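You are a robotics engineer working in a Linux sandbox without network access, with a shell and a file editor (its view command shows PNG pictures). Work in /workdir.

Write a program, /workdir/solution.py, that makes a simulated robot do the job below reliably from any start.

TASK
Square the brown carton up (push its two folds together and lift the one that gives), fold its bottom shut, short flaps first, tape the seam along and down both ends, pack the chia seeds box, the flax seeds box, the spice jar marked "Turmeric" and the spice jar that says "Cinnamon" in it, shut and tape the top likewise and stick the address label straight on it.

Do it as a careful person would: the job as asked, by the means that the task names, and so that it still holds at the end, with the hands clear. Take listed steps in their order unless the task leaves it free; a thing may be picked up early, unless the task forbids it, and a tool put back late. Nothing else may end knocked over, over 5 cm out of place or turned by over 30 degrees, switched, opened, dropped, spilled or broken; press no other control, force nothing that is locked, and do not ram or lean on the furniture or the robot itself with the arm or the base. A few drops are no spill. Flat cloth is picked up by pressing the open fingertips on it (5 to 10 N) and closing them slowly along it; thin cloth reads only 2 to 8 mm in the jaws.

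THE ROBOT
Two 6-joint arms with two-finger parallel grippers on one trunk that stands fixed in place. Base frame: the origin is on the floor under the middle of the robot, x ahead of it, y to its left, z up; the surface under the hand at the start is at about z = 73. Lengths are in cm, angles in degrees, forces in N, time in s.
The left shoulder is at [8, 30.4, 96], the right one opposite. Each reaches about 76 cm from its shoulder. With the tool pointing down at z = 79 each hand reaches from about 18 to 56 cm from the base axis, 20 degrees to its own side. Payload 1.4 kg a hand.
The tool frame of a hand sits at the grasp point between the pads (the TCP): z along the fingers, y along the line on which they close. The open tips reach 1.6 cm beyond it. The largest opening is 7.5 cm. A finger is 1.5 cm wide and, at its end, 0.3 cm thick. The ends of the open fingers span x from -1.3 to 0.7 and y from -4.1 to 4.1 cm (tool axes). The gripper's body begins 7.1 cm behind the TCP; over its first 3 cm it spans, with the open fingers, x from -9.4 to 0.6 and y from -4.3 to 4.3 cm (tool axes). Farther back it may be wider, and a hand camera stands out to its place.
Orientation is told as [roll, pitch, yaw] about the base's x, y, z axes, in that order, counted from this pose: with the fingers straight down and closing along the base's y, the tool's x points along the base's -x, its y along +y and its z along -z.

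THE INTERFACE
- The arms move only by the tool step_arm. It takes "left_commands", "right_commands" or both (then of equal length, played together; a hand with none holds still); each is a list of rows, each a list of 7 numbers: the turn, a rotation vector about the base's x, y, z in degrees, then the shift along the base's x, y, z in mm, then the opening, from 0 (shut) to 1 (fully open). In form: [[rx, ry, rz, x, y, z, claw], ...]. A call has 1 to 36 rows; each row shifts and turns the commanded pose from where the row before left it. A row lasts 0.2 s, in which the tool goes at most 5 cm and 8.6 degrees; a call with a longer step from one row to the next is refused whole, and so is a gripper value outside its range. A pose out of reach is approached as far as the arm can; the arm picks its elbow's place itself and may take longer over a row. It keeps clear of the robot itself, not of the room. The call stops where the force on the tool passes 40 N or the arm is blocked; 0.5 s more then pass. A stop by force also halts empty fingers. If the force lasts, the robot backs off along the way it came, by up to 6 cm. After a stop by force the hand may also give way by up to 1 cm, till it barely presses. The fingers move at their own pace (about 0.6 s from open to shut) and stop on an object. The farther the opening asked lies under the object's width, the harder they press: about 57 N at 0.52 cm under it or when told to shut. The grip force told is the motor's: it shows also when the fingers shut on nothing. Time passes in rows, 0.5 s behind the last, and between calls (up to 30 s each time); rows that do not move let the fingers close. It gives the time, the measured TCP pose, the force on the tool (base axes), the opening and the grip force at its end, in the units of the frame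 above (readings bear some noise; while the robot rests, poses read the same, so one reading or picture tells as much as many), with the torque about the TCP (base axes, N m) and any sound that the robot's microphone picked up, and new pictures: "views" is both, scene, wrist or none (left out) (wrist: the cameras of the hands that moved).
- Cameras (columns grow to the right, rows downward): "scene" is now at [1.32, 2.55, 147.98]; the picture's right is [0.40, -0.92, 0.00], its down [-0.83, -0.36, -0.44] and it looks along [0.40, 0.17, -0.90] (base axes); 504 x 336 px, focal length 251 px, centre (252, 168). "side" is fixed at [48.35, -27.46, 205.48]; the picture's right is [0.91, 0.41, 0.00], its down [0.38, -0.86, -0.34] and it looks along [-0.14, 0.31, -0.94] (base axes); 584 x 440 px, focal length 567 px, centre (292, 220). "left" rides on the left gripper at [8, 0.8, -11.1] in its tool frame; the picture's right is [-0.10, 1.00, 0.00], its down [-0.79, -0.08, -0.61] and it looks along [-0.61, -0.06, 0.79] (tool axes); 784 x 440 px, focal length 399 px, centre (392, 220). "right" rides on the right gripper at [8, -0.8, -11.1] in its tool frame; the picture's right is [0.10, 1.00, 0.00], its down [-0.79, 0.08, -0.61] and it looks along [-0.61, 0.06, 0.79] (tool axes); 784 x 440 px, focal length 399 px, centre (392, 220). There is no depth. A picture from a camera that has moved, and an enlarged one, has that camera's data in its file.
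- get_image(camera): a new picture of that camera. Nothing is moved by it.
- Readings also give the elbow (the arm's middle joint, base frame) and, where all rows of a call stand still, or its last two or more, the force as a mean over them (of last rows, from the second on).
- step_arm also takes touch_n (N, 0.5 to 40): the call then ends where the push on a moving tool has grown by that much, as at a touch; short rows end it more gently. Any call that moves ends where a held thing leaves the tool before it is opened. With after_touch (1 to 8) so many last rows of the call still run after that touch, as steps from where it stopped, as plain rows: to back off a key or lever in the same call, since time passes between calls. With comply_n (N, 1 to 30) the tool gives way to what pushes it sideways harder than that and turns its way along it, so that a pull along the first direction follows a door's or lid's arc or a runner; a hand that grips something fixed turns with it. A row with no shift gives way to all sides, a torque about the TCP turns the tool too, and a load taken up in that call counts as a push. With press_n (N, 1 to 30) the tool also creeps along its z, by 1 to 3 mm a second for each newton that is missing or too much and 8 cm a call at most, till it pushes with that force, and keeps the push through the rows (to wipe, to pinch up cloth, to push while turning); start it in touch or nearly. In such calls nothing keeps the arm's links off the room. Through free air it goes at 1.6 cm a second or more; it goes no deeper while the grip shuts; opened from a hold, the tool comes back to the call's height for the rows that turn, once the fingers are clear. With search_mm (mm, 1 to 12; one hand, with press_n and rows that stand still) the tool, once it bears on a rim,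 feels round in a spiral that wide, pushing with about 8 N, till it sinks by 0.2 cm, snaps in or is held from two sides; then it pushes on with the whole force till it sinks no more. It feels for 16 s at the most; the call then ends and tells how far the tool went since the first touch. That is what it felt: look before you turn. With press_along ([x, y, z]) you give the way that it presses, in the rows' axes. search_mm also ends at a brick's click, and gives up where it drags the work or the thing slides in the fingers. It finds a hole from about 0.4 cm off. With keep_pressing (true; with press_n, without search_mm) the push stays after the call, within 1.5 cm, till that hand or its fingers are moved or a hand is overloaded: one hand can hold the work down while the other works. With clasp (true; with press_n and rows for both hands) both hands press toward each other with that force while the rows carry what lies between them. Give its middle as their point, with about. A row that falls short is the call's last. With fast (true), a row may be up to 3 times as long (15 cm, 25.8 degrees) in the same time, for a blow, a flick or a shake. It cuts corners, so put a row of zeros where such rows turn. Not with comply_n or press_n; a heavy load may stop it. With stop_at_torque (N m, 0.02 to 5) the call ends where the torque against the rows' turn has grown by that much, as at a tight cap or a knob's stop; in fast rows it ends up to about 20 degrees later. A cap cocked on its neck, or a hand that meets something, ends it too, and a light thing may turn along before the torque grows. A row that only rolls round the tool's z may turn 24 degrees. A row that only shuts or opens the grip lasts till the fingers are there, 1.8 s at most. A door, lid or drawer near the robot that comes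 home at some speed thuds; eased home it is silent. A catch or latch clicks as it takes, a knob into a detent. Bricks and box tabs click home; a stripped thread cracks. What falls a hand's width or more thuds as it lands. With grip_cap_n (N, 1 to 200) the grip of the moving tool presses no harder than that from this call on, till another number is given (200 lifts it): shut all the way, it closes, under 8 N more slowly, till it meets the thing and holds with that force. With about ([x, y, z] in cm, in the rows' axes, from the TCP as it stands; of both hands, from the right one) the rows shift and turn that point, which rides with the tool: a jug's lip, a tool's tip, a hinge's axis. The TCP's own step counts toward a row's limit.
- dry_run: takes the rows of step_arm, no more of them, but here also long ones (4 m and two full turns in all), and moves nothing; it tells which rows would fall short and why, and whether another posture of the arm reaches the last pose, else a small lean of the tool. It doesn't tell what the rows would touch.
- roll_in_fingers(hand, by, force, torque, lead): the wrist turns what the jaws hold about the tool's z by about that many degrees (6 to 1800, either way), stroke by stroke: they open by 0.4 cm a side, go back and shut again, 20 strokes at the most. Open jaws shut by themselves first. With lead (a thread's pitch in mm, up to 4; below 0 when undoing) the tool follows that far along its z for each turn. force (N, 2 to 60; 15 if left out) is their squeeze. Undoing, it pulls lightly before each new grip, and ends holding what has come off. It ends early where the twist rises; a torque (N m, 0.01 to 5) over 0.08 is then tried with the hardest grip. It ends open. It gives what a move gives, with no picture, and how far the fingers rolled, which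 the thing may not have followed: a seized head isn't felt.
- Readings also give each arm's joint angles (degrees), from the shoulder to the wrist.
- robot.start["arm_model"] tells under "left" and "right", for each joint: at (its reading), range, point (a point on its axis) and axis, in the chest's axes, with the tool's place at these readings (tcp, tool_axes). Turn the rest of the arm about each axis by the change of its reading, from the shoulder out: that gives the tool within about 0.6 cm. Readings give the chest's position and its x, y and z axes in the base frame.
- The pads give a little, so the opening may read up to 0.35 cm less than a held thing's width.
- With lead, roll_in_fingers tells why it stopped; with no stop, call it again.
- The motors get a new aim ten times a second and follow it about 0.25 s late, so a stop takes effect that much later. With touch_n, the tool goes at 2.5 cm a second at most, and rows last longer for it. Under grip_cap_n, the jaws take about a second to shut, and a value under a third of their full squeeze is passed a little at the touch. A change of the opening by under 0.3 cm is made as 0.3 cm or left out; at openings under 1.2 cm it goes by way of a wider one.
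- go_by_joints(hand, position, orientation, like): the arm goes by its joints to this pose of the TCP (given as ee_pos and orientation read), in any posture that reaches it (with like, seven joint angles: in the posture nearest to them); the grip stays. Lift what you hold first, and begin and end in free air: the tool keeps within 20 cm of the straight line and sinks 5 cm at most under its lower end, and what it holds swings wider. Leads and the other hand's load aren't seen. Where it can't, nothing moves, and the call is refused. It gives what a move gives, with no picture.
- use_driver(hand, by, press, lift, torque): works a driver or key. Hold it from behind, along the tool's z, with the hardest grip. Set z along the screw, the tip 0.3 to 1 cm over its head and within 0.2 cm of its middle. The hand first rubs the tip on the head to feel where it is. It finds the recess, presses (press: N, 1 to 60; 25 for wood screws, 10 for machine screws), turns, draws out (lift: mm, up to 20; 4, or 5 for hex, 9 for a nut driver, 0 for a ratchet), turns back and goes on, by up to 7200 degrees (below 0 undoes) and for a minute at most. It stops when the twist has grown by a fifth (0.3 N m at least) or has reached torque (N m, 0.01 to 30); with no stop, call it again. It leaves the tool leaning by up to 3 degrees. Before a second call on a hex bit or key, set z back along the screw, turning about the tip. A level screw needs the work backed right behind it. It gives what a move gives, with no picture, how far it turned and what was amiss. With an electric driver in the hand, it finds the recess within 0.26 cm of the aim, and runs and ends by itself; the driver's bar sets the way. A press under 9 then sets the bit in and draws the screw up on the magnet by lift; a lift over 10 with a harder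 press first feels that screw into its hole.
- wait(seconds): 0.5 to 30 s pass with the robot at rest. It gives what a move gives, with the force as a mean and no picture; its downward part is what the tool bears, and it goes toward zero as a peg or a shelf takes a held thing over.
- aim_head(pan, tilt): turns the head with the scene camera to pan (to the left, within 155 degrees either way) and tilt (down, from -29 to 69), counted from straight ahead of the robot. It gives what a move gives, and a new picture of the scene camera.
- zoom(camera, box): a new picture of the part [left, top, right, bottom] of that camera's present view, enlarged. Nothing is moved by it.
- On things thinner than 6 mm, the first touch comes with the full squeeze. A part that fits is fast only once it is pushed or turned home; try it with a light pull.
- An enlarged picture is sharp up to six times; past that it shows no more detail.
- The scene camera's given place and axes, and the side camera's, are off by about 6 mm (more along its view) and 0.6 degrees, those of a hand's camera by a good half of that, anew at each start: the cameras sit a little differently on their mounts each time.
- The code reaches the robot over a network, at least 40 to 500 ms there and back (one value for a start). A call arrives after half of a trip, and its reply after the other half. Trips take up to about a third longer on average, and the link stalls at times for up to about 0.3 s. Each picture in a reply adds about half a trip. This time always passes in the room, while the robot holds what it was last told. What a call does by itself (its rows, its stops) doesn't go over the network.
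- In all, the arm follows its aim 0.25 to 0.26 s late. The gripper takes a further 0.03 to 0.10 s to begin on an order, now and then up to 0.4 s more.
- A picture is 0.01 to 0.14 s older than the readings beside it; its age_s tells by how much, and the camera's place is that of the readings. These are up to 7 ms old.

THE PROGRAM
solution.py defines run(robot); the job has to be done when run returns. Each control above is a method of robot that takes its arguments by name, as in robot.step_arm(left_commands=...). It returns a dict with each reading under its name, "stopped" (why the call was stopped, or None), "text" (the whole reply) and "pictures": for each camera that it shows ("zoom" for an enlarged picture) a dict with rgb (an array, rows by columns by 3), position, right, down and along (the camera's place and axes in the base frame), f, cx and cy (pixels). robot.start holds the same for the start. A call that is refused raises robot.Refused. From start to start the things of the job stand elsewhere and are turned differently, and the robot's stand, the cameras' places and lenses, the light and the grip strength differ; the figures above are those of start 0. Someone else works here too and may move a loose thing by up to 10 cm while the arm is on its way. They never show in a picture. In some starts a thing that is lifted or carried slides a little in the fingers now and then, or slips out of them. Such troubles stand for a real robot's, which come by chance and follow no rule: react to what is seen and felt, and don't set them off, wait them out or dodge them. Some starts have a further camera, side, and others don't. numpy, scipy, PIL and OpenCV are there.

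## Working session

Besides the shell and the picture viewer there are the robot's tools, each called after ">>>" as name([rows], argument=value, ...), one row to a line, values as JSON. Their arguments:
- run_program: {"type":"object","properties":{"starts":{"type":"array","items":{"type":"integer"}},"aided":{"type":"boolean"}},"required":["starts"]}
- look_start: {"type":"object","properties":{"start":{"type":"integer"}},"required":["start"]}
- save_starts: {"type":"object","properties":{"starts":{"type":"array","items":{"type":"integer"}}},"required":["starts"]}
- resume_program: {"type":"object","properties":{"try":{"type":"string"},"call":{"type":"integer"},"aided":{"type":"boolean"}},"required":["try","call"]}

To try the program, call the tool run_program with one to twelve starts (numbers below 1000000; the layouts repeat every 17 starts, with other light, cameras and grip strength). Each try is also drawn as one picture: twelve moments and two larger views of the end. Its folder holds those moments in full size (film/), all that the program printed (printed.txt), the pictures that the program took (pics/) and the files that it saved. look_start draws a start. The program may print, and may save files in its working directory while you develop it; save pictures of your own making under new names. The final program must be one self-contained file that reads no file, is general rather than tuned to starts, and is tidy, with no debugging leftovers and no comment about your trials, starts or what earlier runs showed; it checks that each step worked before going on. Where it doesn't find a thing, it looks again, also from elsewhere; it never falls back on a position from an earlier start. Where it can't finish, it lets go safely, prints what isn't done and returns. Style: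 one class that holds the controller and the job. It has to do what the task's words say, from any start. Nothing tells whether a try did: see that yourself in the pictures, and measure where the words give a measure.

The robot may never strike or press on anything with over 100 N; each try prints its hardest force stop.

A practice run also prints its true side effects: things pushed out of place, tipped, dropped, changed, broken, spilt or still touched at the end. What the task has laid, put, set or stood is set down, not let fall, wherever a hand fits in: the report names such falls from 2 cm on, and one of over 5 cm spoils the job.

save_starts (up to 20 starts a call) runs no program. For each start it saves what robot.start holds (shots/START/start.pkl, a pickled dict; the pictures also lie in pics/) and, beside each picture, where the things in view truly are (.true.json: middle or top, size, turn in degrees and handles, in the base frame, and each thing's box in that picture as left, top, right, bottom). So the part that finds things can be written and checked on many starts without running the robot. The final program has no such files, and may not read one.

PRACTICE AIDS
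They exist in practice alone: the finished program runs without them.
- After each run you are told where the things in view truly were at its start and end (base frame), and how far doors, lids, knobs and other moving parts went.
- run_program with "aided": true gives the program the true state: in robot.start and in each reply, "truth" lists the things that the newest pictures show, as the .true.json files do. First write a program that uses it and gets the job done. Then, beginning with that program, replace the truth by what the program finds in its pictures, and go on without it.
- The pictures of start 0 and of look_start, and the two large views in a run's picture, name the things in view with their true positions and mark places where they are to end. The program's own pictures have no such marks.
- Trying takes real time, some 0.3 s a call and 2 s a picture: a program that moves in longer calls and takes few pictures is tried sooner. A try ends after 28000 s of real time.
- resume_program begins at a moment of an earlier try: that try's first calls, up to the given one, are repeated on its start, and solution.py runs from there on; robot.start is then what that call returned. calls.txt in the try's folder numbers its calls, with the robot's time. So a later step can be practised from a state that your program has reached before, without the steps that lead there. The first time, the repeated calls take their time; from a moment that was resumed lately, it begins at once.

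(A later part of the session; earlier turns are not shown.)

>>> resume_program(try="119_start189", call=279, aided=true)

```text
start 189: the program ran to its end; ended at 875 s after 20 calls; force stops 0; side effects: none; picture: runs/124_start189/film.png
truly, at the start (base frame, cm): brown carton middle [40.4, -10.0, 73.2], turned -94.0 degrees; chia seeds box middle [32.5, 17.2, 77.2], turned 21.0 degrees; brown carton inside top [36.2, -9.7, 79.8], turned -94.0 degrees; flax seeds box middle [42.7, 20.3, 77.2], turned 12.0 degrees; spice jar middle [35.2, 9.1, 77.0], turned 27.0 degrees; spice jar middle [45.2, 12.2, 77.0], turned 9.0 degrees; address label middle [34.5, 28.4, 81.0], turned 17.0 degrees; lid middle [35.2, 9.1, 79.9], turned 27.0 degrees; brown carton left bottom flap middle [32.8, -6.9, 73.8], turned to 0.0 degrees (shut 90.0, open 0.0); brown carton front bottom flap middle [32.2, -9.4, 73.2], turned to 0.0 degrees (shut 90.0, open 0.0); lid middle [45.2, 12.2, 79.9], turned 9.0 degrees; label feeder middle [33.4, 32.0, 77.2], turned 17.0 degrees; parcel parts tray middle [36.3, 22.5, 73.4], turned 17.0 degrees; brown carton back bottom flap middle [31.4, -22.4, 74.0], turned to 0.0 degrees (shut 90.0, open 0.0); brown carton left wall middle [40.5, -7.4, 73.8], turned to 2.0 degrees (shut 90.0, open 0.0); brown carton back wall middle [39.5, -22.9, 74.0], turned to 178.0 degrees (shut 90.0, open 0.0)
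truly, at the end (base frame, cm): brown carton middle [50.2, -15.8, 86.5], turned -86.0 degrees; chia seeds box middle [32.5, 17.2, 77.2], turned 21.0 degrees; brown carton inside top [54.4, -15.5, 79.9], turned -86.0 degrees; flax seeds box middle [42.7, 20.3, 77.2], turned 12.0 degrees; spice jar middle [35.2, 9.1, 77.0], turned 27.0 degrees; spice jar middle [45.2, 12.2, 77.0], turned 9.0 degrees; address label middle [34.5, 28.4, 81.0], turned 17.0 degrees; brown carton right wall middle [50.9, -25.0, 79.8], turned to 89.8 degrees (shut 90.0, open 0.0); brown carton left wall middle [49.6, -6.7, 79.8], turned to 89.8 degrees (shut 90.0, open 0.0); brown carton right top flap middle [43.2, -25.5, 79.9], turned to -0.0 degrees (shut 90.0, open 0.0); brown carton left bottom flap middle [54.2, -9.6, 79.9], turned to 89.9 degrees (shut 90.0, open 0.0); brown carton left top flap middle [41.8, -7.2, 79.8], turned to 0.0 degrees (shut 90.0, open 0.0); brown carton right bottom flap middle [55.1, -21.3, 79.9], turned to 89.9 degrees (shut 90.0, open 0.0); brown carton front bottom flap middle [55.0, -15.5, 83.2], turned to 90.3 degrees (shut 90.0, open 0.0); brown carton front top flap middle [42.1, -16.4, 86.5], turned to 0.3 degrees (shut 90.0, open 0.0); lid middle [45.2, 12.2, 79.9], turned 9.0 degrees
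truly, parts that move: brown carton left bottom flap turns from 90 (shut) to 0 (open) degrees: 0 at the start, -0.7 to 107.7 on the way, 89.9 at the end; brown carton front bottom flap turns from 90 (shut) to 0 (open) degrees: 0 at the start, -3.4 to 90.4 on the way, 90.3 at the end; brown carton back bottom flap turns from 90 (shut) to 0 (open) degrees: 0 at the start, -13 to 90.4 on the way, 90.3 at the end; brown carton left wall turns from 90 (shut) to 0 (open) degrees: 2 at the start, 2 to 133.5 on the way, 89.8 at the end; brown carton back wall turns from 90 (shut) to 0 (open) degrees: 178 at the start, 46.5 to 178 on the way, 90.2 at the end; brown carton left top flap turns from 90 (shut) to 0 (open) degrees: 0 at the start, 0 to 0 on the way, 0 at the end; brown carton front top flap turns from 90 (shut) to 0 (open) degrees: 0 at the start, -0.1 to 3.4 on the way, 0.3 at the end; brown carton back top flap turns from 90 (shut) to 0 (open) degrees: 0 at the start, 0 to 2.1 on the way, 0.9 at the end
left [np.int64(42), np.int64(55), np.int64(300), np.float64(0.4), np.int64(60)]
right [np.int64(42), np.int64(55), np.int64(120), np.float64(0.4), np.int64(60)]
   confirm carton 0.30 739
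   overlap 0.8888243
1 -44.0 91 | left tip-wall [-1.7 -1.4  0.4] z 84.5 | right tip-wall [-2.1 -2.6 -0.5] z 84.9
2 -82.0 91 | left tip-wall [-2.4 -0.3 -0.2] z 84.4 | right tip-wall [-3.3 -1.1 -0.5] z 85.6
3 -83.0 99 | left tip-wall [-2.4 -0.4  0.1] z 85.2 | right tip-wall [-3.2 -1.1 -0.1] z 87.3
5 -84.0 156 | left tip-wall [-1.5  0.   1.9] z 86.1 | right tip-wall [-2.  -0.7  2. ] z 87.1
7 -85.0 172 | left tip-wall [-1.  -0.   2.1] z 84.9 | right tip-wall [-1.4 -0.8  2.3] z 85.3
10 -86.0 180 | left tip-wall [-0.7 -0.1  2.2] z 79.8 | right tip-wall [-1.2 -0.8  2.3] z 79.9
end C=[50.2, -15.8, 86.5] yaw -86.0 frontB=90.3 frontT=0.3 leftB=89.9 leftT=0.0 leftW=89.8 rightB=89.9 rightT=-0.0 rightW=89.8
```

```bash
cd /workdir && cat > /tmp/e.py <<'E'
from tools.ed import sub
sub('src/h_carry.py', "pushing(place, 6 * SIDE[hand] * frame[:3, 0])", "pushing(place, 10 * SIDE[hand] * frame[:3, 0])")
sub('src/b_models.py', '''def variants(carton):''', '''def falls(carton):
    """The states that a carton may tip into; one that stands with its taped end up may roll on till it is upright."""
    first = tipped(carton, *WORK_SPOT[:2])
    return [first, tipped(first, *WORK_SPOT[:2])] if carton.get('taped') else [first]


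def variants(carton):''')
sub('src/b_vision.py', '''def slide_over(picture, solids):''', '''def carton_overlap(picture, carton):
    """The overlap of a carton, less if its tape is not to be seen, or if tape is seen on one that lies or stands open."""
    solids = carton_solids(carton)
    inside = silhouette(picture, solids)
    shows_tape = picture['tape'][inside].sum() > .08 * abs(picture['likeness'][inside]).sum()
    at_odds = not shows_tape if carton.get('taped') else shows_tape and carton['upper'].max() < 30
    return overlap(picture, solids) - .3 * at_odds


def slide_over(picture, solids):''')
sub('src/b_vision.py', "for key in ('rgb', 'likeness')}", "for key in ('rgb', 'likeness', 'tape')}")
sub('src/f_survey.py', '''        """The picture with what else stands in it, and a likeness for each pixel: 1 for card or tape, -1 for the table."""''',
 '''        """The picture with what else stands in it, its tape, and each pixel's likeness: 1 for card or tape, -1 for table."""''')
sub('src/f_survey.py', '''        return dict(picture, solids=others, likeness=likeness * uncovered(picture) * ~silhouette(picture, [off_table, *others]))''',
'''        likeness *= uncovered(picture) * ~silhouette(picture, [off_table, *others])
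        tape = (self.paleness(image) < -.6) & (likeness > 0)
        return dict(picture, solids=others, likeness=likeness, tape=tape.astype(np.float32))''')
sub('src/f_survey.py', "        return quality + overlap(picture, model(values)[1]) - doubt, changed(values)", "        return quality + carton_overlap(picture, changed(values)) - doubt, changed(values)")
sub('src/f_survey.py', "sorted(((overlap(coarse, carton_solids(turned)), turned) for turned in turns), key=lambda g: -g[0])[:2]", "sorted(((carton_overlap(coarse, turned), turned) for turned in turns), key=lambda guess: -guess[0])[:2]")
sub('src/m_job.py', '''        for _ in range(3):
            if not lying(self.carton):
                return
            if abs''', '''        for _ in range(3):
            if not lying(self.carton):
                self.place_carton(*self.free_place(*place), slack=3.5)
                return
            if abs''')
sub('src/m_job.py', '''            if lying(self.carton):
                return
            self.face_carton(-70)''', '''            if self.carton['lower'].min() > 80:
                return
            self.face_carton(-70)''')
sub('src/m_job.py', "self.check_carton(before, skew=0)", "self.check_carton(before, *falls(self.carton), skew=0)")
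sub('src/m_job.py', "self.find_carton(self.carton, *[tipped(self.carton, *WORK_SPOT[:2])] * bool(may_tip))", "self.find_carton(self.carton, *falls(self.carton) * bool(may_tip))")
sub('src/h_carry.py', '''    def place_carton(self, x, y, yaw):
        """Brings the standing carton to a place; once it is shut, it need not be as close."""
        shut = self.carton['upper'].min() > 78
        for attempt in range(5):
            start = self.carton['frame']
            offset, twist = (x, y) - start[:2, 3], wrap(yaw - yaw_of(start), 180)
            slack = 1.5 + .3 * attempt + .8 * shut
            if np.linalg.norm(offset) < 1.2 * slack and abs(twist) < 3.5 * slack:''', '''    def place_carton(self, x, y, yaw, slack=1.5):
        """Brings the standing carton to a place; once it is shut, it need not be as close."""
        shut = self.carton['upper'].min() > 78
        for allowed in slack + .8 * shut + .3 * np.arange(5):
            start = self.carton['frame']
            offset, twist = (x, y) - start[:2, 3], wrap(yaw - yaw_of(start), 180)
            if np.linalg.norm(offset) < 1.2 * allowed and abs(twist) < 3.5 * allowed:''')
E
PYTHONPATH=. python3 /tmp/e.py; grep -n "WORK_SPOT *[,=]" src/[ab]*.py; cat dev/from.py; cat dev/mockmore.py | head -60
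```

```text
src/b_models.py:251:WORK_SPOT, HEAD = np.array([42, -18, TABLE]), np.array([1, 0, 148])
def run(robot):
    import sys
    out = sys.stdout; sys.stdout = open('log.txt', 'w', buffering=1)
    b = Dev(robot); b.first, b.last = FIRST, LAST
    try: b.do_job()
    except Exception: traceback.print_exc(file=sys.stdout)
    sys.stdout = out; L = open('log.txt').read().splitlines()
    print(*[' '.join(l.split())[:170] for l in L if not l.startswith(('   confirm','   overlap','   roll','   check'))][:34], sep='\n')
def stand(s, x=39.5, y=-16, yaw=-90, upper=(0,0,0,0), lower=(0,0,0,0)):
    s.carton = dict(frame=standing(x, y, yaw, 84.3 if lower[0] < 45 else TABLE + HEIGHT/2 + BOARD), skew=90, upper=np.array(upper, float), lower=np.array(lower, float))
Mock.stand = stand
Mock.step_off = lambda s, h, e, o, d: (s.move(h, *(shift(o[[0, -1, 1]]) @ e)), e)[1]
Mock.check_thing = lambda s, n, h: np.zeros(3)
Mock.measure_gun = lambda s: 1
def _grip(s, hand, opening, hold=3, **o):
    r = CartonPacker.grip(s, hand, opening, hold, **o)
    if opening == 0 and 'grip_cap_n' in o: s.reading[hand + '_gripper_width'] = {10: 3.5, 16: 3.5, 20: 3.85, 200: 2.1}.get(o['grip_cap_n'], .3)
    return r
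Mock.grip = _grip
Mock.steer = lambda s, hand, frames, **o: (s.move(hand, *frames), np.eye(4))[1]
M.Refused = type('Refused', (Exception,), {})
Mock.measure_label = lambda s, h: 1
Mock.find_stuck_label = lambda s, e: e
Mock.is_taped = lambda s: s.carton['upper'][[NEAR, FAR]].min() > 78
flute_angle = lambda *a: None
import S; S.flute_angle = flute_angle
Mock.take_tone_of_wood = lambda s, p: Dev.take_tone_of_wood(s, p) if p else None
def _sq(s): s.solids['unknown'] = []; Dev.square_up(s)
Mock.square_up = _sq
def _ins(s, step):
    step()
Mock.insist = _ins
Mock.confirm = Mock.confirm_carton = lambda s, *a: None
_rt = CartonPacker.roll_tape
Mock.roller_place = lambda s: apply(np.linalg.inv(carton_top(s.carton)) @ s.aim['right'][0] @ s.load['right']['frame'], ROLLER)
Mock.check_packed = lambda s, n, h: (s.park(h), n == 'chia seeds box' and not hasattr(s, 'once') and (setattr(s, 'once', 1), s.packed.__setitem__(n, shift(-.9 * Y) @ s.packed[n])))
_call = Mock.call
def _c(s, name, **a):
    r = _call(s, name, **a); s.heard += 'rip'; return r
Mock.call = _c
```

```bash
cd /workdir && cat > dev/weak.py <<'E'
_pushing, WEAK = pushing, [.6]
def pushing(frame, force, *a, **o): return _pushing(frame, force * WEAK[0], *a, **o)
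_tum = Dev.tumble_carton
def _t(s, x, y):
    try: _tum(s, x, y)
    finally: WEAK[0] = 1
Dev.tumble_carton = _t
E
(echo "FIRST, LAST = 6, 8"; cat dev/weak.py dev/from.py) > dev/_w.py; ./build dev/allm.py && python3 tools/mock3.py dev/allm.py 2 8 2>&1 | tail -8 | cut -c1-200; ./build dev/_w.py runs/119_start189/st_0279*
```

```text
The carton is packed, taped and labelled.
2 mock ok t=1190 cpu=14
The carton is packed, taped and labelled.
8 mock ok t=1151 cpu=14
```

>>> resume_program(try="119_start189", call=279)

```text
start 189: the program ran to its end; ended at 1001 s after 64 calls; force stops 0; side effects: none; picture: runs/125_start189/film.png
truly, at the start (base frame, cm): brown carton middle [40.4, -10.0, 73.2], turned -94.0 degrees; chia seeds box middle [32.5, 17.2, 77.2], turned 21.0 degrees; brown carton inside top [36.2, -9.7, 79.8], turned -94.0 degrees; flax seeds box middle [42.7, 20.3, 77.2], turned 12.0 degrees; spice jar middle [35.2, 9.1, 77.0], turned 27.0 degrees; spice jar middle [45.2, 12.2, 77.0], turned 9.0 degrees; address label middle [34.5, 28.4, 81.0], turned 17.0 degrees; lid middle [35.2, 9.1, 79.9], turned 27.0 degrees; brown carton left bottom flap middle [32.8, -6.9, 73.8], turned to 0.0 degrees (shut 90.0, open 0.0); brown carton front bottom flap middle [32.2, -9.4, 73.2], turned to 0.0 degrees (shut 90.0, open 0.0); lid middle [45.2, 12.2, 79.9], turned 9.0 degrees; label feeder middle [33.4, 32.0, 77.2], turned 17.0 degrees; parcel parts tray middle [36.3, 22.5, 73.4], turned 17.0 degrees; brown carton back bottom flap middle [31.4, -22.4, 74.0], turned to 0.0 degrees (shut 90.0, open 0.0); brown carton left wall middle [40.5, -7.4, 73.8], turned to 2.0 degrees (shut 90.0, open 0.0); brown carton back wall middle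 [39.5, -22.9, 74.0], turned to 178.0 degrees (shut 90.0, open 0.0)
truly, at the end (base frame, cm): brown carton middle [41.2, -11.7, 78.0], turned -100.0 degrees; chia seeds box middle [36.2, -14.3, 77.4], turned 170.0 degrees; brown carton inside top [34.7, -10.6, 73.8], turned -100.0 degrees; flax seeds box middle [42.7, 20.3, 77.2], turned 12.0 degrees; spice jar middle [35.2, 9.1, 77.0], turned 27.0 degrees; spice jar middle [45.2, 12.2, 77.0], turned 9.0 degrees; address label middle [34.5, 28.4, 81.0], turned 17.0 degrees; red tape gun middle [38.5, -48.4, 76.4], turned 20.0 degrees; parcel fittings tray middle [37.9, -45.6, 73.4], turned -93.0 degrees; label feeder middle [33.4, 32.0, 77.2], turned 17.0 degrees; brown carton right top flap middle [33.1, -19.7, 85.7], turned to 0.0 degrees (shut 90.0, open 0.0); brown carton right wall middle [33.1, -19.7, 78.0], turned to 89.8 degrees (shut 90.0, open 0.0)
truly, parts that move: brown carton left bottom flap turns from 90 (shut) to 0 (open) degrees: 0 at the start, 0 to 90 on the way, 89.9 at the end; brown carton front bottom flap turns from 90 (shut) to 0 (open) degrees: 0 at the start, 0 to 90.3 on the way, 90.3 at the end; brown carton back bottom flap turns from 90 (shut) to 0 (open) degrees: 0 at the start, 0 to 90.3 on the way, 90.3 at the end; brown carton left wall turns from 90 (shut) to 0 (open) degrees: 2 at the start, 2 to 89.8 on the way, 89.8 at the end; brown carton back wall turns from 90 (shut) to 0 (open) degrees: 178 at the start, 90.2 to 178 on the way, 90.2 at the end; brown carton front top flap turns from 90 (shut) to 0 (open) degrees: 0.6 at the start, -12 to 0.7 on the way, 0.7 at the end; brown carton right wall turns from 90 (shut) to 0 (open) degrees: 89.8 at the start, 89.8 to 89.8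 on the way, 89.8 at the end; brown carton right bottom flap turns from 90 (shut) to 0 (open) degrees: 90 at the start, 89.9 to 90 on the way, 89.9 at the end
m q=1.35 at [ 45.6 -17.5 79.8] yaw -96.9 skew 90 up [-0. -0. 0. -0.] [289]
[289] 06tipover t=868 real=32 cpu=2
m q=1.22 at [ 34.2 -10.9 78.2] yaw -100.1 skew 90 up [ 3. -2. -2. -1.] [301]
[301] 07stanupri t=899 real=62 cpu=5
chia seeds box False left 1.00 [-0. -0. -1.] [25. 4. 73.]
width 3.56 [-0.11 0.09 -0.23]
down [ 0.06 -0.08 -0.07]
chia seeds box 1 left 0.58 [-0.57 -0. -0.82] [ 35.98 -14.5 73.7 ]
width 3.53 [-0.12 0.02 -0.14]
down [ 0.03 -0.03 -0.07]
m q=1.17 at [ 34.2 -10.9 78.2] yaw -100.3 skew 90 up [ 3. -2. -0. -1.] [342]
packed [3.61 2.3 ] -5.43 0.46
[343] 08packchiaseedbox t=999 real=156 cpu=7
The carton is packed, taped and labelled.
```

```bash
cd /workdir && cat > /tmp/t3.py <<'E'
from tools.data import *
for run,call in (('119_start189',296),('119_start195',292),('100_start172',293),('098_start161',314)):
    for b,p,info in samples(run):
        if info['call']!=call: continue
        f=glob.glob(f'runs/{run}/st_*05tapebott.pkl')[0]; b=bot(run,int(f.split('st_')[-1][:4]))
        b.park=lambda *a:None; b.look=lambda *a:p; b.tell=lambda *a,**k:print()
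        b.face_carton(-70); before=b.carton
        level = turn(Z, wrap(-90 - yaw_of(before['frame']))) @ before['frame']
        b.carton=tipped(dict(before,frame=level),49.5,-17)
        t=time.time(); b.find_carton(b.carton,before,*falls(b.carton)); print(run,b.carton['lower'],b.carton.get('taped'),lying(b.carton),round(time.time()-t,1))
        b.find_carton(before,*falls(before)); print(run,b.carton['lower'],b.carton.get('taped'),lying(b.carton))
E
./py /tmp/t3.py 2>&1 | grep -v "Warn\|im\*="
```

```text
  SEARCH q=1.25 at [ 45.2 -18.7  78.2] yaw -116.4 skew 90 up [ 3. -1. -0.  0.] 
119_start189 [90. 90. 90. 90.] None False 6.6
  SEARCH q=1.25 at [ 45.2 -18.7  78.2] yaw -116.4 skew 90 up [ 3. -1.  0.  0.] 
119_start189 [90. 90. 90. 90.] None False
  SEARCH q=1.18 at [ 49.  -17.2  84.3] yaw -94.6 skew 93 up [90. 90. 90. 90.] 
119_start195 [0. 0. 0. 0.] True False 6.4
  SEARCH q=1.18 at [ 49.  -17.2  84.3] yaw -94.6 skew 93 up [90. 90. 90. 90.] 
119_start195 [0. 0. 0. 0.] True False
  SEARCH q=1.41 at [ 44.9 -13.9  79.8] yaw -49.6 skew 90 up [0. 0. 0. 0.] 
100_start172 [90. 90. 90. 90.] None True 6.6
  SEARCH q=1.41 at [ 44.9 -13.9  79.8] yaw -49.6 skew 90 up [ 0.  0. -0. -0.] 
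100_start172 [90. 90. 90. 90.] None True
  SEARCH q=1.38 at [ 39.7 -19.2  79.8] yaw -89.3 skew 90 up [-0.  0.  0. -0.] 
098_start161 [90. 90. 90. 90.] None True 7.3
  SEARCH q=1.38 at [ 39.8 -19.2  79.8] yaw -89.2 skew 90 up [-0.  0.  0. -0.] 
098_start161 [90. 90. 90. 90.] None True
```

```bash
cd /workdir && cat > /tmp/e.py <<'E'
from tools.ed import sub
sub('src/f_survey.py', "spread = np.r_[.8, .8, 3, skew, np.broadcast_to(0 if carton.get('taped') else flaps, 4)] + .01", "spread = np.r_[.8, .8, 3, np.r_[skew, np.broadcast_to(flaps, 4)] * (not carton.get('taped'))] + .01")
E
PYTHONPATH=. python3 /tmp/e.py; grep -n "def park" -A22 src/c_control.py; cat > /tmp/mk.py <<'E'
from S import *
a=fetch(glob.glob('runs/119_start189/st_0279*')[0]); e=fetch(glob.glob('runs/119_start189/st_0066*')[0])
for k in ('aim','told','opening'): a[k]=e[k]
print({h:e['aim'][h][0][:3,3] for h in SIDE})
keep('/tmp/st189',a)
E
./py /tmp/mk.py; cat > dev/_w.py <<'E'
FIRST, LAST = 6, 8
def _lay(s):
    print([s.robot.start[h + '_ee_pos'] for h in SIDE], [s.told[h][:3, 3] for h in SIDE])
    s.find_carton(s.carton, *falls(s.carton)); CartonPacker.lay_over(s)
Dev.lay_over = _lay
E
cat dev/from.py >> dev/_w.py; ./build dev/_w.py /tmp/st189.pkl
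```

```text
309:    def park(self, *hands):
310-        for hand in hands or SIDE:
311-            goal = standing(20, 55 * SIDE[hand], 60 * SIDE[hand], 100) @ pose(DOWN)
312-            if not np.allclose(goal, self.aim[hand][0], atol=.01):
313-                self.travel(hand, goal, hold=0)
314-
{'left': array([ 20.2 ,  55.19, 100.4 ]), 'right': array([ 20.26, -55.19,  99.97])}
```

>>> resume_program(try="119_start189", call=296)

```text
start 189: the program ran to its end; ended at 1027 s after 59 calls; force stops 0; side effects: none; picture: runs/126_start189/film.png
truly, at the start (base frame, cm): brown carton middle [40.4, -10.0, 73.2], turned -94.0 degrees; chia seeds box middle [32.5, 17.2, 77.2], turned 21.0 degrees; brown carton inside top [36.2, -9.7, 79.8], turned -94.0 degrees; flax seeds box middle [42.7, 20.3, 77.2], turned 12.0 degrees; spice jar middle [35.2, 9.1, 77.0], turned 27.0 degrees; spice jar middle [45.2, 12.2, 77.0], turned 9.0 degrees; address label middle [34.5, 28.4, 81.0], turned 17.0 degrees; lid middle [35.2, 9.1, 79.9], turned 27.0 degrees; brown carton left bottom flap middle [32.8, -6.9, 73.8], turned to 0.0 degrees (shut 90.0, open 0.0); brown carton front bottom flap middle [32.2, -9.4, 73.2], turned to 0.0 degrees (shut 90.0, open 0.0); lid middle [45.2, 12.2, 79.9], turned 9.0 degrees; label feeder middle [33.4, 32.0, 77.2], turned 17.0 degrees; parcel parts tray middle [36.3, 22.5, 73.4], turned 17.0 degrees; brown carton back bottom flap middle [31.4, -22.4, 74.0], turned to 0.0 degrees (shut 90.0, open 0.0); brown carton left wall middle [40.5, -7.4, 73.8], turned to 2.0 degrees (shut 90.0, open 0.0); brown carton back wall middle [39.5, -22.9, 74.0], turned to 178.0 degrees (shut 90.0, open 0.0)
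truly, at the end (base frame, cm): brown carton middle [41.5, -11.8, 78.0], turned -100.0 degrees; chia seeds box middle [36.6, -14.4, 77.4], turned 170.0 degrees; flax seeds box middle [42.7, 20.3, 77.2], turned 12.0 degrees; spice jar middle [35.2, 9.1, 77.0], turned 27.0 degrees; spice jar middle [45.2, 12.2, 77.0], turned 9.0 degrees; address label middle [34.5, 28.4, 81.0], turned 17.0 degrees; red tape gun middle [38.5, -48.4, 76.4], turned 20.0 degrees; parcel fittings tray middle [37.9, -45.6, 73.4], turned -93.0 degrees; label feeder middle [33.4, 32.0, 77.2], turned 17.0 degrees; brown carton right top flap middle [33.3, -19.7, 85.7], turned to 0.0 degrees (shut 90.0, open 0.0); brown carton right wall middle [33.3, -19.7, 78.0], turned to 89.9 degrees (shut 90.0, open 0.0); parcel parts tray middle [36.3, 22.5, 73.4], turned 17.0 degrees
truly, parts that move: brown carton left bottom flap turns from 90 (shut) to 0 (open) degrees: 0 at the start, 0 to 89.9 on the way, 89.9 at the end; brown carton front bottom flap turns from 90 (shut) to 0 (open) degrees: 0 at the start, 0 to 90.3 on the way, 90.3 at the end; brown carton back bottom flap turns from 90 (shut) to 0 (open) degrees: 0 at the start, 0 to 90.3 on the way, 90.3 at the end; brown carton left wall turns from 90 (shut) to 0 (open) degrees: 2 at the start, 2 to 89.9 on the way, 89.9 at the end; brown carton back wall turns from 90 (shut) to 0 (open) degrees: 178 at the start, 90.1 to 178 on the way, 90.1 at the end; brown carton right bottom flap turns from 90 (shut) to 0 (open) degrees: 89.9 at the start, 89.9 to 89.9 on the way, 89.9 at the end; brown carton right wall turns from 90 (shut) to 0 (open) degrees: 89.9 at the start, 89.9 to 89.9 on the way, 89.9 at the end; brown carton left top flap turns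 from 90 (shut) to 0 (open) degrees: 0 at the start, 0 to 0 on the way, -0 at the end
[[19.45, 55.52, 99.92], [20.71, -54.87, 99.9]] [array([ 19.57, 55.72, 100.44]), array([ 20.61, -54.82, 100.18])]
SEARCH q=1.25 at [ 45.2 -18.6 78.2] yaw -116.4 skew 90 up [ 3. -1. 0. 0.] [285]
[285] 06tipover t=889 real=12 cpu=8
m q=1.24 at [ 34.5 -10.9 78.2] yaw -100.3 skew 90 up [ 1. -1. -0. 0.] [297]
[297] 07stanupri t=931 real=45 cpu=10
chia seeds box False left 1.00 [-0. -0. -1.] [25. 4. 73.]
width 3.53 [-0. -0.02 -0.19]
down [-0.07 -0. -0.25]
chia seeds box 1 left 0.56 [-0.57 -0. -0.82] [ 36.32 -14.59 73.7 ]
width 3.53 [-0.06 -0.02 -0.1 ]
down [ 0.05 -0.06 -0.05]
m q=1.18 at [ 34.5 -10.9 78.2] yaw -100.4 skew 90 up [ 3. -2. 0. -1.] [337]
packed [3.52 2.31] -2.04 0.46
[338] 08packchiaseedbox t=1025 real=138 cpu=13
The carton is packed, taped and labelled.
```

```bash
cd /workdir
./build dev/allm.py && python3 tools/mock3.py dev/allm.py 0 1 3 4 5 6 7 9 10 11 12 13 2>&1 | grep -v "is packed" | tail -14 | cut -c1-200; ./build && python3 tools/lint.py | tail -8; ./build dev/all.py; ls -la solution.py
```

```text
0 mock ok t=1222 cpu=16
1 mock ok t=1184 cpu=14
3 mock ok t=1181 cpu=16
4 mock ok t=1211 cpu=15
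5 mock ok t=1187 cpu=14
6 mock ok t=1218 cpu=13
7 mock ok t=1184 cpu=14
9 mock ok t=1174 cpu=15
10 mock ok t=1189 cpu=15
11 mock ok t=1174 cpu=14
12 mock ok t=1205 cpu=13
13 mock ok t=1213 cpu=14
lines 2707 over 120: 83 over 130: 8 over 140: 0
double blank 1182
['print(']
-rw-r--r-- 1 agent agent 160978 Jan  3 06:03 solution.py
```

>>> run_program(starts=[201,202,203,204,205,206,207,208,209,210,211,212])

```text
start 201: the program ran to its end; ended at 1613 s after 608 calls; force stops 0; side effects: none; picture: runs/127_start201/film.png
truly, at the start (base frame, cm): brown carton middle [39.9, -26.1, 73.2], turned -88.0 degrees; chia seeds box middle [42.0, 12.3, 77.2], turned -93.0 degrees; brown carton inside top [35.7, -26.2, 79.9], turned -88.0 degrees; flax seeds box middle [40.7, 1.6, 77.2], turned -102.0 degrees; spice jar middle [33.5, 13.1, 77.0], turned -87.0 degrees; spice jar middle [32.2, 2.7, 77.0], turned -105.0 degrees; address label middle [51.4, 5.8, 81.0], turned -97.0 degrees; brown carton left bottom flap middle [32.1, -23.8, 73.8], turned to 0.0 degrees (shut 90.0, open 0.0); brown carton front bottom flap middle [31.8, -26.3, 73.2], turned to -0.0 degrees (shut 90.0, open 0.0); brown carton left wall middle [39.8, -23.6, 73.8], turned to 2.0 degrees (shut 90.0, open 0.0); brown carton left top flap middle [47.6, -23.3, 73.8], turned to 0.0 degrees (shut 90.0, open 0.0); brown carton front top flap middle [48.1, -25.8, 73.2], turned to -0.0 degrees (shut 90.0, open 0.0); brown carton back bottom flap middle [32.2, -39.3, 74.0], turned to 0.0 degrees (shut 90.0, open 0.0); lid middle [32.2, 2.7, 79.9], turned -105.0 degrees; brown carton back wall middle [40.3, -39.1, 74.0], turned to 178.0 degrees (shut 90.0, open 0.0); brown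 carton back top flap middle [48.5, -38.8, 74.0], turned to 0.0 degrees (shut 90.0, open 0.0)
truly, at the end (base frame, cm): brown carton middle [51.3, -15.9, 78.0], turned -51.0 degrees; chia seeds box middle [50.1, -21.2, 77.4], turned -142.0 degrees; brown carton inside top [46.1, -20.2, 73.8], turned -51.0 degrees; flax seeds box middle [45.9, -16.5, 77.4], turned 39.0 degrees; spice jar middle [45.8, -25.2, 77.2], turned -19.0 degrees; spice jar middle [41.4, -19.4, 77.2], turned -123.0 degrees; address label middle [48.0, -18.0, 83.0], turned -141.0 degrees; red tape gun middle [42.8, -61.6, 76.4], turned 1.0 degrees; parcel fittings tray middle [43.2, -61.9, 73.4], turned -89.0 degrees; brown carton back wall middle [41.0, -24.5, 78.0], turned to 90.4 degrees (shut 90.0, open 0.0); brown carton back top flap middle [43.5, -22.4, 82.8], turned to 90.2 degrees (shut 90.0, open 0.0); lid middle [45.8, -25.1, 80.2], turned -19.0 degrees
truly, parts that move: brown carton left bottom flap turns from 90 (shut) to 0 (open) degrees: 0 at the start, -1.4 to 111.3 on the way, 89.6 at the end; brown carton front bottom flap turns from 90 (shut) to 0 (open) degrees: -0 at the start, -1.8 to 90.4 on the way, 90 at the end; brown carton left wall turns from 90 (shut) to 0 (open) degrees: 2 at the start, 2 to 91.8 on the way, 89.6 at the end; brown carton left top flap turns from 90 (shut) to 0 (open) degrees: 0 at the start, 0 to 100.2 on the way, 89.9 at the end; brown carton front top flap turns from 90 (shut) to 0 (open) degrees: -0 at the start, -11.4 to 90.4 on the way, 90.2 at the end; brown carton back bottom flap turns from 90 (shut) to 0 (open) degrees: 0 at the start, -13.6 to 90.4 on the way, 90 at the end; brown carton back wall turns from 90 (shut) to 0 (open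) degrees: 178 at the start, 45 to 178 on the way, 90.4 at the end; brown carton back top flap turns from 90 (shut) to 0 (open) degrees: 0 at the start, -2.1 to 90.4 on the way, 90.2 at the end
The carton is packed, taped and labelled.

start 202: the program ran to its end; ended at 1638 s after 622 calls; force stops 0; side effects: none; picture: runs/127_start202/film.png
truly, at the start (base frame, cm): brown carton middle [51.7, -17.8, 73.2], turned -101.0 degrees; chia seeds box middle [50.8, 9.1, 77.2], turned 46.0 degrees; brown carton inside top [47.6, -17.0, 79.8], turned -101.0 degrees; flax seeds box middle [58.8, 16.2, 77.2], turned 37.0 degrees; spice jar middle [56.6, 2.9, 77.0], turned 52.0 degrees; spice jar middle [64.4, 9.9, 77.0], turned 34.0 degrees; address label middle [47.9, 20.1, 81.0], turned 42.0 degrees; brown carton left bottom flap middle [44.6, -13.9, 73.8], turned to 0.0 degrees (shut 90.0, open 0.0); brown carton front bottom flap middle [43.8, -16.3, 73.2], turned to 0.0 degrees (shut 90.0, open 0.0); brown carton back bottom flap middle [41.3, -29.0, 74.0], turned to 0.0 degrees (shut 90.0, open 0.0); brown carton right bottom flap middle [41.2, -31.5, 73.4], turned to -0.0 degrees (shut 90.0, open 0.0); brown carton left wall middle [52.2, -15.4, 73.8], turned to 2.0 degrees (shut 90.0, open 0.0); brown carton back wall middle [49.2, -30.6, 74.0], turned to 178.0 degrees (shut 90.0, open 0.0); label feeder middle [45.4, 23.0, 77.2], turned 42.0 degrees; lid middle [56.6, 2.9, 79.9], turned 52.0 degrees; brown carton left top flap middle [59.8, -16.8, 73.8], turned to 0.0 degrees (shut 90.0, open 0.0)
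truly, at the end (base frame, cm): brown carton middle [51.4, -14.8, 78.0], turned -50.0 degrees; chia seeds box middle [50.4, -20.5, 77.4], turned -139.0 degrees; brown carton inside top [46.3, -19.1, 73.8], turned -50.0 degrees; flax seeds box middle [47.1, -16.0, 77.3], turned 41.0 degrees; spice jar middle [45.7, -23.6, 77.2], turned -59.0 degrees; spice jar middle [41.7, -18.3, 77.2], turned -73.0 degrees; address label middle [49.0, -17.5, 83.0], turned 40.0 degrees; parcel fittings tray middle [53.3, -56.9, 73.4], turned -88.0 degrees; red tape gun middle [53.1, -56.7, 76.4], turned 2.0 degrees; brown carton back wall middle [41.2, -23.5, 78.0], turned to 90.6 degrees (shut 90.0, open 0.0); brown carton back top flap middle [43.8, -21.4, 82.8], turned to 90.2 degrees (shut 90.0, open 0.0)
truly, parts that move: brown carton left bottom flap turns from 90 (shut) to 0 (open) degrees: 0 at the start, 0 to 111.2 on the way, 89.6 at the end; brown carton front bottom flap turns from 90 (shut) to 0 (open) degrees: 0 at the start, -0.5 to 90.4 on the way, 90 at the end; brown carton back bottom flap turns from 90 (shut) to 0 (open) degrees: 0 at the start, -13.7 to 90.4 on the way, 90 at the end; brown carton right bottom flap turns from 90 (shut) to 0 (open) degrees: -0 at the start, -2 to 104.3 on the way, 89.7 at the end; brown carton left wall turns from 90 (shut) to 0 (open) degrees: 2 at the start, 2 to 135 on the way, 89.4 at the end; brown carton back wall turns from 90 (shut) to 0 (open) degrees: 178 at the start, 45 to 178 on the way, 90.6 at the end; brown carton left top flap turns from 90 (shut) to 0 (open) degrees: 0 at the start, 0 to 98.5 on the way, 89.9 at the end; brown carton front top flap turns from 90 (shut) to 0 (open) degrees: 0 at the start, -8.4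 to 90.4 on the way, 90.2 at the end
The carton is packed, taped and labelled.

start 203: the program ran to its end; ended at 1482 s after 566 calls; force stops 0; side effects: none; picture: runs/127_start203/film.png
truly, at the start (base frame, cm): brown carton middle [45.8, -10.5, 73.2], turned -88.0 degrees; chia seeds box middle [38.1, 24.2, 77.2], turned -19.0 degrees; brown carton inside top [41.5, -10.6, 79.8], turned -88.0 degrees; flax seeds box middle [47.9, 20.0, 77.2], turned -28.0 degrees; spice jar middle [34.9, 16.3, 77.0], turned -13.0 degrees; spice jar middle [44.5, 12.2, 77.0], turned -31.0 degrees; address label middle [46.9, 31.4, 81.0], turned -23.0 degrees; lid middle [34.9, 16.3, 79.9], turned -13.0 degrees; brown carton left bottom flap middle [37.9, -8.2, 73.8], turned to 0.0 degrees (shut 90.0, open 0.0); brown carton front bottom flap middle [37.6, -10.7, 73.2], turned to 0.0 degrees (shut 90.0, open 0.0); lid middle [44.5, 12.2, 79.9], turned -31.0 degrees; brown carton left wall middle [45.7, -8.0, 73.8], turned to 2.0 degrees (shut 90.0, open 0.0); brown carton back bottom flap middle [38.0, -23.7, 74.0], turned to 0.0 degrees (shut 90.0, open 0.0); parcel parts tray middle [44.5, 25.8, 73.4], turned -23.0 degrees; label feeder middle [48.4, 34.9, 77.2], turned -23.0 degrees; brown carton back wall middle [46.2, -23.5, 74.0], turned to 178.0 degrees (shut 90.0, open 0.0)
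truly, at the end (base frame, cm): brown carton middle [51.3, -14.8, 78.0], turned -49.0 degrees; chia seeds box middle [50.6, -20.2, 77.4], turned 42.0 degrees; brown carton inside top [46.3, -19.2, 73.8], turned -49.0 degrees; flax seeds box middle [45.9, -15.5, 77.4], turned 42.0 degrees; spice jar middle [46.1, -24.1, 77.2], turned 59.0 degrees; spice jar middle [41.9, -19.2, 77.2], turned 29.0 degrees; address label middle [48.2, -17.2, 83.0], turned -138.0 degrees; red tape gun middle [44.2, -46.5, 76.4], turned -9.0 degrees; parcel fittings tray middle [44.3, -46.9, 73.4], turned -98.0 degrees; label feeder middle [48.4, 34.9, 77.2], turned -23.0 degrees; brown carton back wall middle [41.3, -23.7, 78.0], turned to 90.4 degrees (shut 90.0, open 0.0); brown carton back top flap middle [43.8, -21.5, 82.8], turned to 90.2 degrees (shut 90.0, open 0.0); lid middle [46.1, -24.1, 80.2], turned 59.0 degrees
truly, parts that move: brown carton left bottom flap turns from 90 (shut) to 0 (open) degrees: 0 at the start, -0.7 to 107.8 on the way, 89.6 at the end; brown carton front bottom flap turns from 90 (shut) to 0 (open) degrees: 0 at the start, -1.5 to 90.4 on the way, 90 at the end; brown carton left wall turns from 90 (shut) to 0 (open) degrees: 2 at the start, 2 to 90.2 on the way, 89.6 at the end; brown carton back bottom flap turns from 90 (shut) to 0 (open) degrees: 0 at the start, -15.3 to 90.4 on the way, 90 at the end; brown carton back wall turns from 90 (shut) to 0 (open) degrees: 178 at the start, 46.2 to 178 on the way, 90.4 at the end; brown carton left top flap turns from 90 (shut) to 0 (open) degrees: 0 at the start, 0 to 99.9 on the way, 89.9 at the end; brown carton front top flap turns from 90 (shut) to 0 (open) degrees: 0 at the start, -13 to 90.4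 on the way, 90.2 at the end; brown carton right bottom flap turns from 90 (shut) to 0 (open) degrees: -0 at the start, -1.3 to 107.9 on the way, 89.6 at the end
The carton is packed, taped and labelled.

start 204: the program ran to its end; ended at 1671 s after 587 calls; force stops 0; side effects: none; picture: runs/127_start204/film.png
truly, at the start (base frame, cm): brown carton middle [33.4, -1.2, 73.2], turned -84.0 degrees; chia seeds box middle [35.5, 38.9, 77.2], turned -134.0 degrees; brown carton inside top [29.2, -1.6, 79.8], turned -84.0 degrees; flax seeds box middle [27.5, 31.7, 77.2], turned -143.0 degrees; spice jar middle [29.7, 45.1, 77.0], turned -128.0 degrees; spice jar middle [21.9, 38.1, 77.0], turned -146.0 degrees; address label middle [38.3, 27.9, 81.0], turned -138.0 degrees; lid middle [21.9, 38.1, 79.9], turned -146.0 degrees; brown carton left bottom flap middle [25.4, 0.6, 73.8], turned to 0.0 degrees (shut 90.0, open 0.0); brown carton front bottom flap middle [25.3, -2.0, 73.2], turned to 0.0 degrees (shut 90.0, open 0.0); brown carton left wall middle [33.1, 1.3, 73.8], turned to 2.0 degrees (shut 90.0, open 0.0); lid middle [29.7, 45.1, 79.9], turned -128.0 degrees; brown carton left top flap middle [40.8, 2.1, 73.8], turned to 0.0 degrees (shut 90.0, open 0.0); brown carton back bottom flap middle [26.5, -14.9, 74.0], turned to 0.0 degrees (shut 90.0, open 0.0); brown carton front top flap middle [41.5, -0.4, 73.2], turned to 0.0 degrees (shut 90.0, open 0.0); brown carton back wall middle [34.6, -14.1, 74.0], turned to 178.0 degrees (shut 90.0, open 0.0)
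truly, at the end (base frame, cm): brown carton middle [51.8, -13.5, 78.0], turned -48.0 degrees; chia seeds box middle [50.8, -19.1, 77.4], turned -138.0 degrees; brown carton inside top [46.8, -17.9, 73.8], turned -48.0 degrees; flax seeds box middle [46.5, -13.7, 77.4], turned 42.0 degrees; spice jar middle [46.8, -22.6, 77.2], turned -116.0 degrees; address label middle [49.0, -15.8, 83.0], turned -138.0 degrees; red tape gun middle [32.9, -42.5, 76.4], turned 1.0 degrees; parcel fittings tray middle [33.1, -42.7, 73.4], turned -89.0 degrees; parcel parts tray middle [34.3, 32.4, 73.4], turned -138.0 degrees; label feeder middle [40.9, 25.0, 77.2], turned -138.0 degrees; brown carton back wall middle [41.9, -22.5, 78.0], turned to 90.5 degrees (shut 90.0, open 0.0)
truly, parts that move: brown carton left bottom flap turns from 90 (shut) to 0 (open) degrees: 0 at the start, 0 to 106.8 on the way, 89.6 at the end; brown carton front bottom flap turns from 90 (shut) to 0 (open) degrees: 0 at the start, -3.6 to 90.4 on the way, 90 at the end; brown carton left wall turns from 90 (shut) to 0 (open) degrees: 2 at the start, 2 to 89.6 on the way, 89.5 at the end; brown carton left top flap turns from 90 (shut) to 0 (open) degrees: 0 at the start, 0 to 100.1 on the way, 89.9 at the end; brown carton back bottom flap turns from 90 (shut) to 0 (open) degrees: 0 at the start, -13.2 to 90.4 on the way, 90 at the end; brown carton front top flap turns from 90 (shut) to 0 (open) degrees: 0 at the start, -10.6 to 90.4 on the way, 90.2 at the end; brown carton back wall turns from 90 (shut) to 0 (open) degrees: 178 at the start, 47.9 to 178 on the way, 90.5 at the end; brown carton back top flap turns from 90 (shut) to 0 (open) degrees: 0 at the start, 0 to 90.4 on the way, 90.2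 at the end
The carton is packed, taped and labelled.

start 205: the program ran to its end; ended at 1612 s after 574 calls; force stops 0; side effects: none; picture: runs/127_start205/film.png
truly, at the start (base frame, cm): brown carton middle [40.9, -8.2, 73.2], turned -102.0 degrees; chia seeds box middle [47.4, 16.7, 77.2], turned 97.0 degrees; brown carton inside top [36.8, -7.4, 79.8], turned -102.0 degrees; flax seeds box middle [46.8, 27.3, 77.2], turned 88.0 degrees; spice jar middle [55.9, 17.3, 77.0], turned 103.0 degrees; spice jar middle [55.3, 27.8, 77.0], turned 85.0 degrees; address label middle [37.0, 21.3, 81.0], turned 93.0 degrees; brown carton left bottom flap middle [33.8, -4.2, 73.8], turned to 0.0 degrees (shut 90.0, open 0.0); brown carton front bottom flap middle [32.9, -6.6, 73.2], turned to 0.0 degrees (shut 90.0, open 0.0); brown carton left wall middle [41.4, -5.8, 73.8], turned to 2.0 degrees (shut 90.0, open 0.0); brown carton back bottom flap middle [30.3, -19.3, 74.0], turned to 0.0 degrees (shut 90.0, open 0.0); brown carton back wall middle [38.3, -20.9, 74.0], turned to 178.0 degrees (shut 90.0, open 0.0); brown carton left top flap middle [49.0, -7.3, 73.8], turned to 0.0 degrees (shut 90.0, open 0.0); label feeder middle [33.2, 21.1, 77.2], turned 93.0 degrees; brown carton front top flap middle [48.9, -9.8, 73.2], turned to 0.0 degrees (shut 90.0, open 0.0); brown carton back top flap middle [46.3, -22.6, 74.0], turned to 0.0 degrees (shut 90.0, open 0.0)
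truly, at the end (base frame, cm): brown carton middle [51.7, -14.6, 78.0], turned -49.0 degrees; chia seeds box middle [50.7, -19.9, 77.4], turned -138.0 degrees; brown carton inside top [46.6, -19.0, 73.8], turned -49.0 degrees; flax seeds box middle [46.0, -15.0, 77.4], turned -139.0 degrees; spice jar middle [46.2, -23.7, 77.2], turned 25.0 degrees; spice jar middle [42.2, -18.7, 77.2], turned -141.0 degrees; address label middle [49.0, -17.1, 83.0], turned 42.0 degrees; red tape gun middle [44.4, -49.1, 76.4], turned 11.0 degrees; parcel fittings tray middle [44.3, -49.3, 73.4], turned -79.0 degrees; label feeder middle [33.2, 21.1, 77.2], turned 93.0 degrees; brown carton back wall middle [41.6, -23.5, 78.0], turned to 90.2 degrees (shut 90.0, open 0.0)
truly, parts that move: brown carton left bottom flap turns from 90 (shut) to 0 (open) degrees: 0 at the start, -0.8 to 104.4 on the way, 89.6 at the end; brown carton front bottom flap turns from 90 (shut) to 0 (open) degrees: 0 at the start, -3.1 to 90.4 on the way, 90 at the end; brown carton left wall turns from 90 (shut) to 0 (open) degrees: 2 at the start, 2 to 89.9 on the way, 89.8 at the end; brown carton back bottom flap turns from 90 (shut) to 0 (open) degrees: 0 at the start, -13.1 to 90.4 on the way, 90 at the end; brown carton back wall turns from 90 (shut) to 0 (open) degrees: 178 at the start, 47 to 178 on the way, 90.2 at the end; brown carton left top flap turns from 90 (shut) to 0 (open) degrees: 0 at the start, 0 to 99.2 on the way, 89.9 at the end; brown carton front top flap turns from 90 (shut) to 0 (open) degrees: 0 at the start, -10.9 to 90.4 on the way, 90.2 at the end; brown carton back top flap turns from 90 (shut) to 0 (open) degrees: 0 at the start, -0.2 to 90.4 on the way, 90.2 at the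 end
The carton is packed, taped and labelled.

start 206: the program ran to its end; ended at 1189 s after 385 calls; force stops 0; side effects: none; picture: runs/127_start206/film.png
truly, at the start (base frame, cm): brown carton middle [40.4, -10.0, 73.2], turned -94.0 degrees; chia seeds box middle [32.5, 17.2, 77.2], turned 21.0 degrees; brown carton inside top [36.2, -9.7, 79.8], turned -94.0 degrees; flax seeds box middle [42.7, 20.3, 77.2], turned 12.0 degrees; spice jar middle [35.2, 9.1, 77.0], turned 27.0 degrees; spice jar middle [45.2, 12.2, 77.0], turned 9.0 degrees; address label middle [34.5, 28.4, 81.0], turned 17.0 degrees; lid middle [35.2, 9.1, 79.9], turned 27.0 degrees; lid middle [45.2, 12.2, 79.9], turned 9.0 degrees; brown carton left bottom flap middle [32.8, -6.9, 73.8], turned to 0.0 degrees (shut 90.0, open 0.0); brown carton front bottom flap middle [32.2, -9.4, 73.2], turned to 0.0 degrees (shut 90.0, open 0.0); parcel parts tray middle [36.3, 22.5, 73.4], turned 17.0 degrees; label feeder middle [33.4, 32.0, 77.2], turned 17.0 degrees; brown carton left wall middle [40.5, -7.4, 73.8], turned to 2.0 degrees (shut 90.0, open 0.0); brown carton back bottom flap middle [31.4, -22.4, 74.0], turned to 0.0 degrees (shut 90.0, open 0.0); brown carton back wall middle [39.5, -22.9, 74.0], turned to 178.0 degrees (shut 90.0, open 0.0)
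truly, at the end (base frame, cm): brown carton middle [49.5, -2.5, 73.2], turned -70.0 degrees; chia seeds box middle [32.5, 17.2, 77.2], turned 21.0 degrees; brown carton inside top [45.5, -4.0, 79.9], turned -70.0 degrees; flax seeds box middle [42.7, 20.4, 77.2], turned 12.0 degrees; spice jar middle [35.2, 9.2, 77.0], turned 27.0 degrees; spice jar middle [45.2, 12.3, 77.0], turned 9.0 degrees; address label middle [34.5, 28.4, 81.0], turned 17.0 degrees; red tape gun middle [37.8, -45.0, 76.4], turned -4.0 degrees; parcel fittings tray middle [37.9, -45.6, 73.4], turned -94.0 degrees; label feeder middle [33.3, 32.1, 77.2], turned 17.0 degrees
truly, parts that move: brown carton left bottom flap turns from 90 (shut) to 0 (open) degrees: 0 at the start, 0 to 2.9 on the way, 1.4 at the end; brown carton front bottom flap turns from 90 (shut) to 0 (open) degrees: 0 at the start, -0.1 to 0.2 on the way, -0 at the end; brown carton left wall turns from 90 (shut) to 0 (open) degrees: 2 at the start, 2 to 129.2 on the way, 81 at the end; brown carton back bottom flap turns from 90 (shut) to 0 (open) degrees: 0 at the start, 0 to 0 on the way, 0 at the end; brown carton back wall turns from 90 (shut) to 0 (open) degrees: 178 at the start, 50.8 to 178 on the way, 99 at the end; brown carton left top flap turns from 90 (shut) to 0 (open) degrees: 0 at the start, 0 to 0 on the way, 0 at the end; brown carton front top flap turns from 90 (shut) to 0 (open) degrees: 0 at the start, 0 to 0 on the way, 0 at the end; brown carton back top flap turns from 90 (shut) to 0 (open) degrees: 0 at the start, 0 to 0 on the way, -0 at the end
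   TROUBLE found no way to push the fold
Gave up: found no way to push the fold. Not done: square the carton up, stand the carton b

start 207: the program ran to its end; ended at 1646 s after 650 calls; force stops 0; side effects: none; picture: runs/127_start207/film.png
truly, at the start (base frame, cm): brown carton middle [47.2, -14.4, 73.2], turned -86.0 degrees; chia seeds box middle [43.1, 16.8, 77.2], turned -76.0 degrees; brown carton inside top [43.0, -14.6, 79.8], turned -86.0 degrees; flax seeds box middle [45.0, 6.3, 77.2], turned -85.0 degrees; spice jar middle [34.7, 15.1, 77.0], turned -70.0 degrees; spice jar middle [36.6, 4.8, 77.0], turned -88.0 degrees; address label middle [53.9, 13.5, 81.0], turned -80.0 degrees; lid middle [36.6, 4.8, 79.9], turned -88.0 degrees; brown carton left bottom flap middle [39.4, -12.3, 73.8], turned to 0.0 degrees (shut 90.0, open 0.0); brown carton front bottom flap middle [39.1, -14.9, 73.2], turned to 0.0 degrees (shut 90.0, open 0.0); lid middle [34.7, 15.1, 79.9], turned -70.0 degrees; brown carton left wall middle [47.1, -11.9, 73.8], turned to 2.0 degrees (shut 90.0, open 0.0); brown carton back bottom flap middle [39.9, -27.8, 74.0], turned to 0.0 degrees (shut 90.0, open 0.0); brown carton back wall middle [48.0, -27.3, 74.0], turned to 178.0 degrees (shut 90.0, open 0.0); brown carton left top flap middle [54.8, -11.4, 73.8], turned to 0.0 degrees (shut 90.0, open 0.0); brown carton front top flap middle [55.4, -13.9, 73.2], turned to 0.0 degrees (shut 90.0, open 0.0)
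truly, at the end (base frame, cm): brown carton middle [51.8, -15.1, 78.0], turned -49.0 degrees; chia seeds box middle [50.6, -21.0, 77.4], turned 38.0 degrees; brown carton inside top [46.8, -19.5, 73.8], turned -49.0 degrees; flax seeds box middle [46.3, -15.8, 77.4], turned 41.0 degrees; spice jar middle [46.2, -24.4, 77.2], turned 143.0 degrees; spice jar middle [42.2, -19.0, 77.2], turned -92.0 degrees; address label middle [48.6, -17.3, 83.0], turned -139.0 degrees; red tape gun middle [48.4, -49.8, 76.4], turned 0.0 degrees; parcel fittings tray middle [48.9, -50.4, 73.4], turned -89.0 degrees; brown carton back wall middle [41.8, -24.0, 78.0], turned to 90.5 degrees (shut 90.0, open 0.0); brown carton back top flap middle [44.3, -21.8, 82.8], turned to 90.2 degrees (shut 90.0, open 0.0); lid middle [46.2, -24.4, 80.2], turned 143.0 degrees
truly, parts that move: brown carton left bottom flap turns from 90 (shut) to 0 (open) degrees: 0 at the start, 0 to 109.8 on the way, 89.6 at the end; brown carton front bottom flap turns from 90 (shut) to 0 (open) degrees: 0 at the start, -1.5 to 90.4 on the way, 90 at the end; brown carton left wall turns from 90 (shut) to 0 (open) degrees: 2 at the start, 2 to 135 on the way, 89.5 at the end; brown carton back bottom flap turns from 90 (shut) to 0 (open) degrees: 0 at the start, -12.6 to 90.4 on the way, 90 at the end; brown carton back wall turns from 90 (shut) to 0 (open) degrees: 178 at the start, 45 to 178 on the way, 90.5 at the end; brown carton left top flap turns from 90 (shut) to 0 (open) degrees: 0 at the start, 0 to 99.9 on the way, 89.9 at the end; brown carton front top flap turns from 90 (shut) to 0 (open) degrees: 0 at the start, 0 to 90.4 on the way, 90.2 at the end; brown carton right bottom flap turns from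 90 (shut) to 0 (open) degrees: -0 at the start, -0.3 to 107.1 on the way, 89.8 at the end
   TROUBLE found no way to pack the turmeric jar
The carton is packed, taped and labelled.

start 208: the program ran to its end; ended at 1478 s after 573 calls; force stops 0; side effects: none; picture: runs/127_start208/film.png
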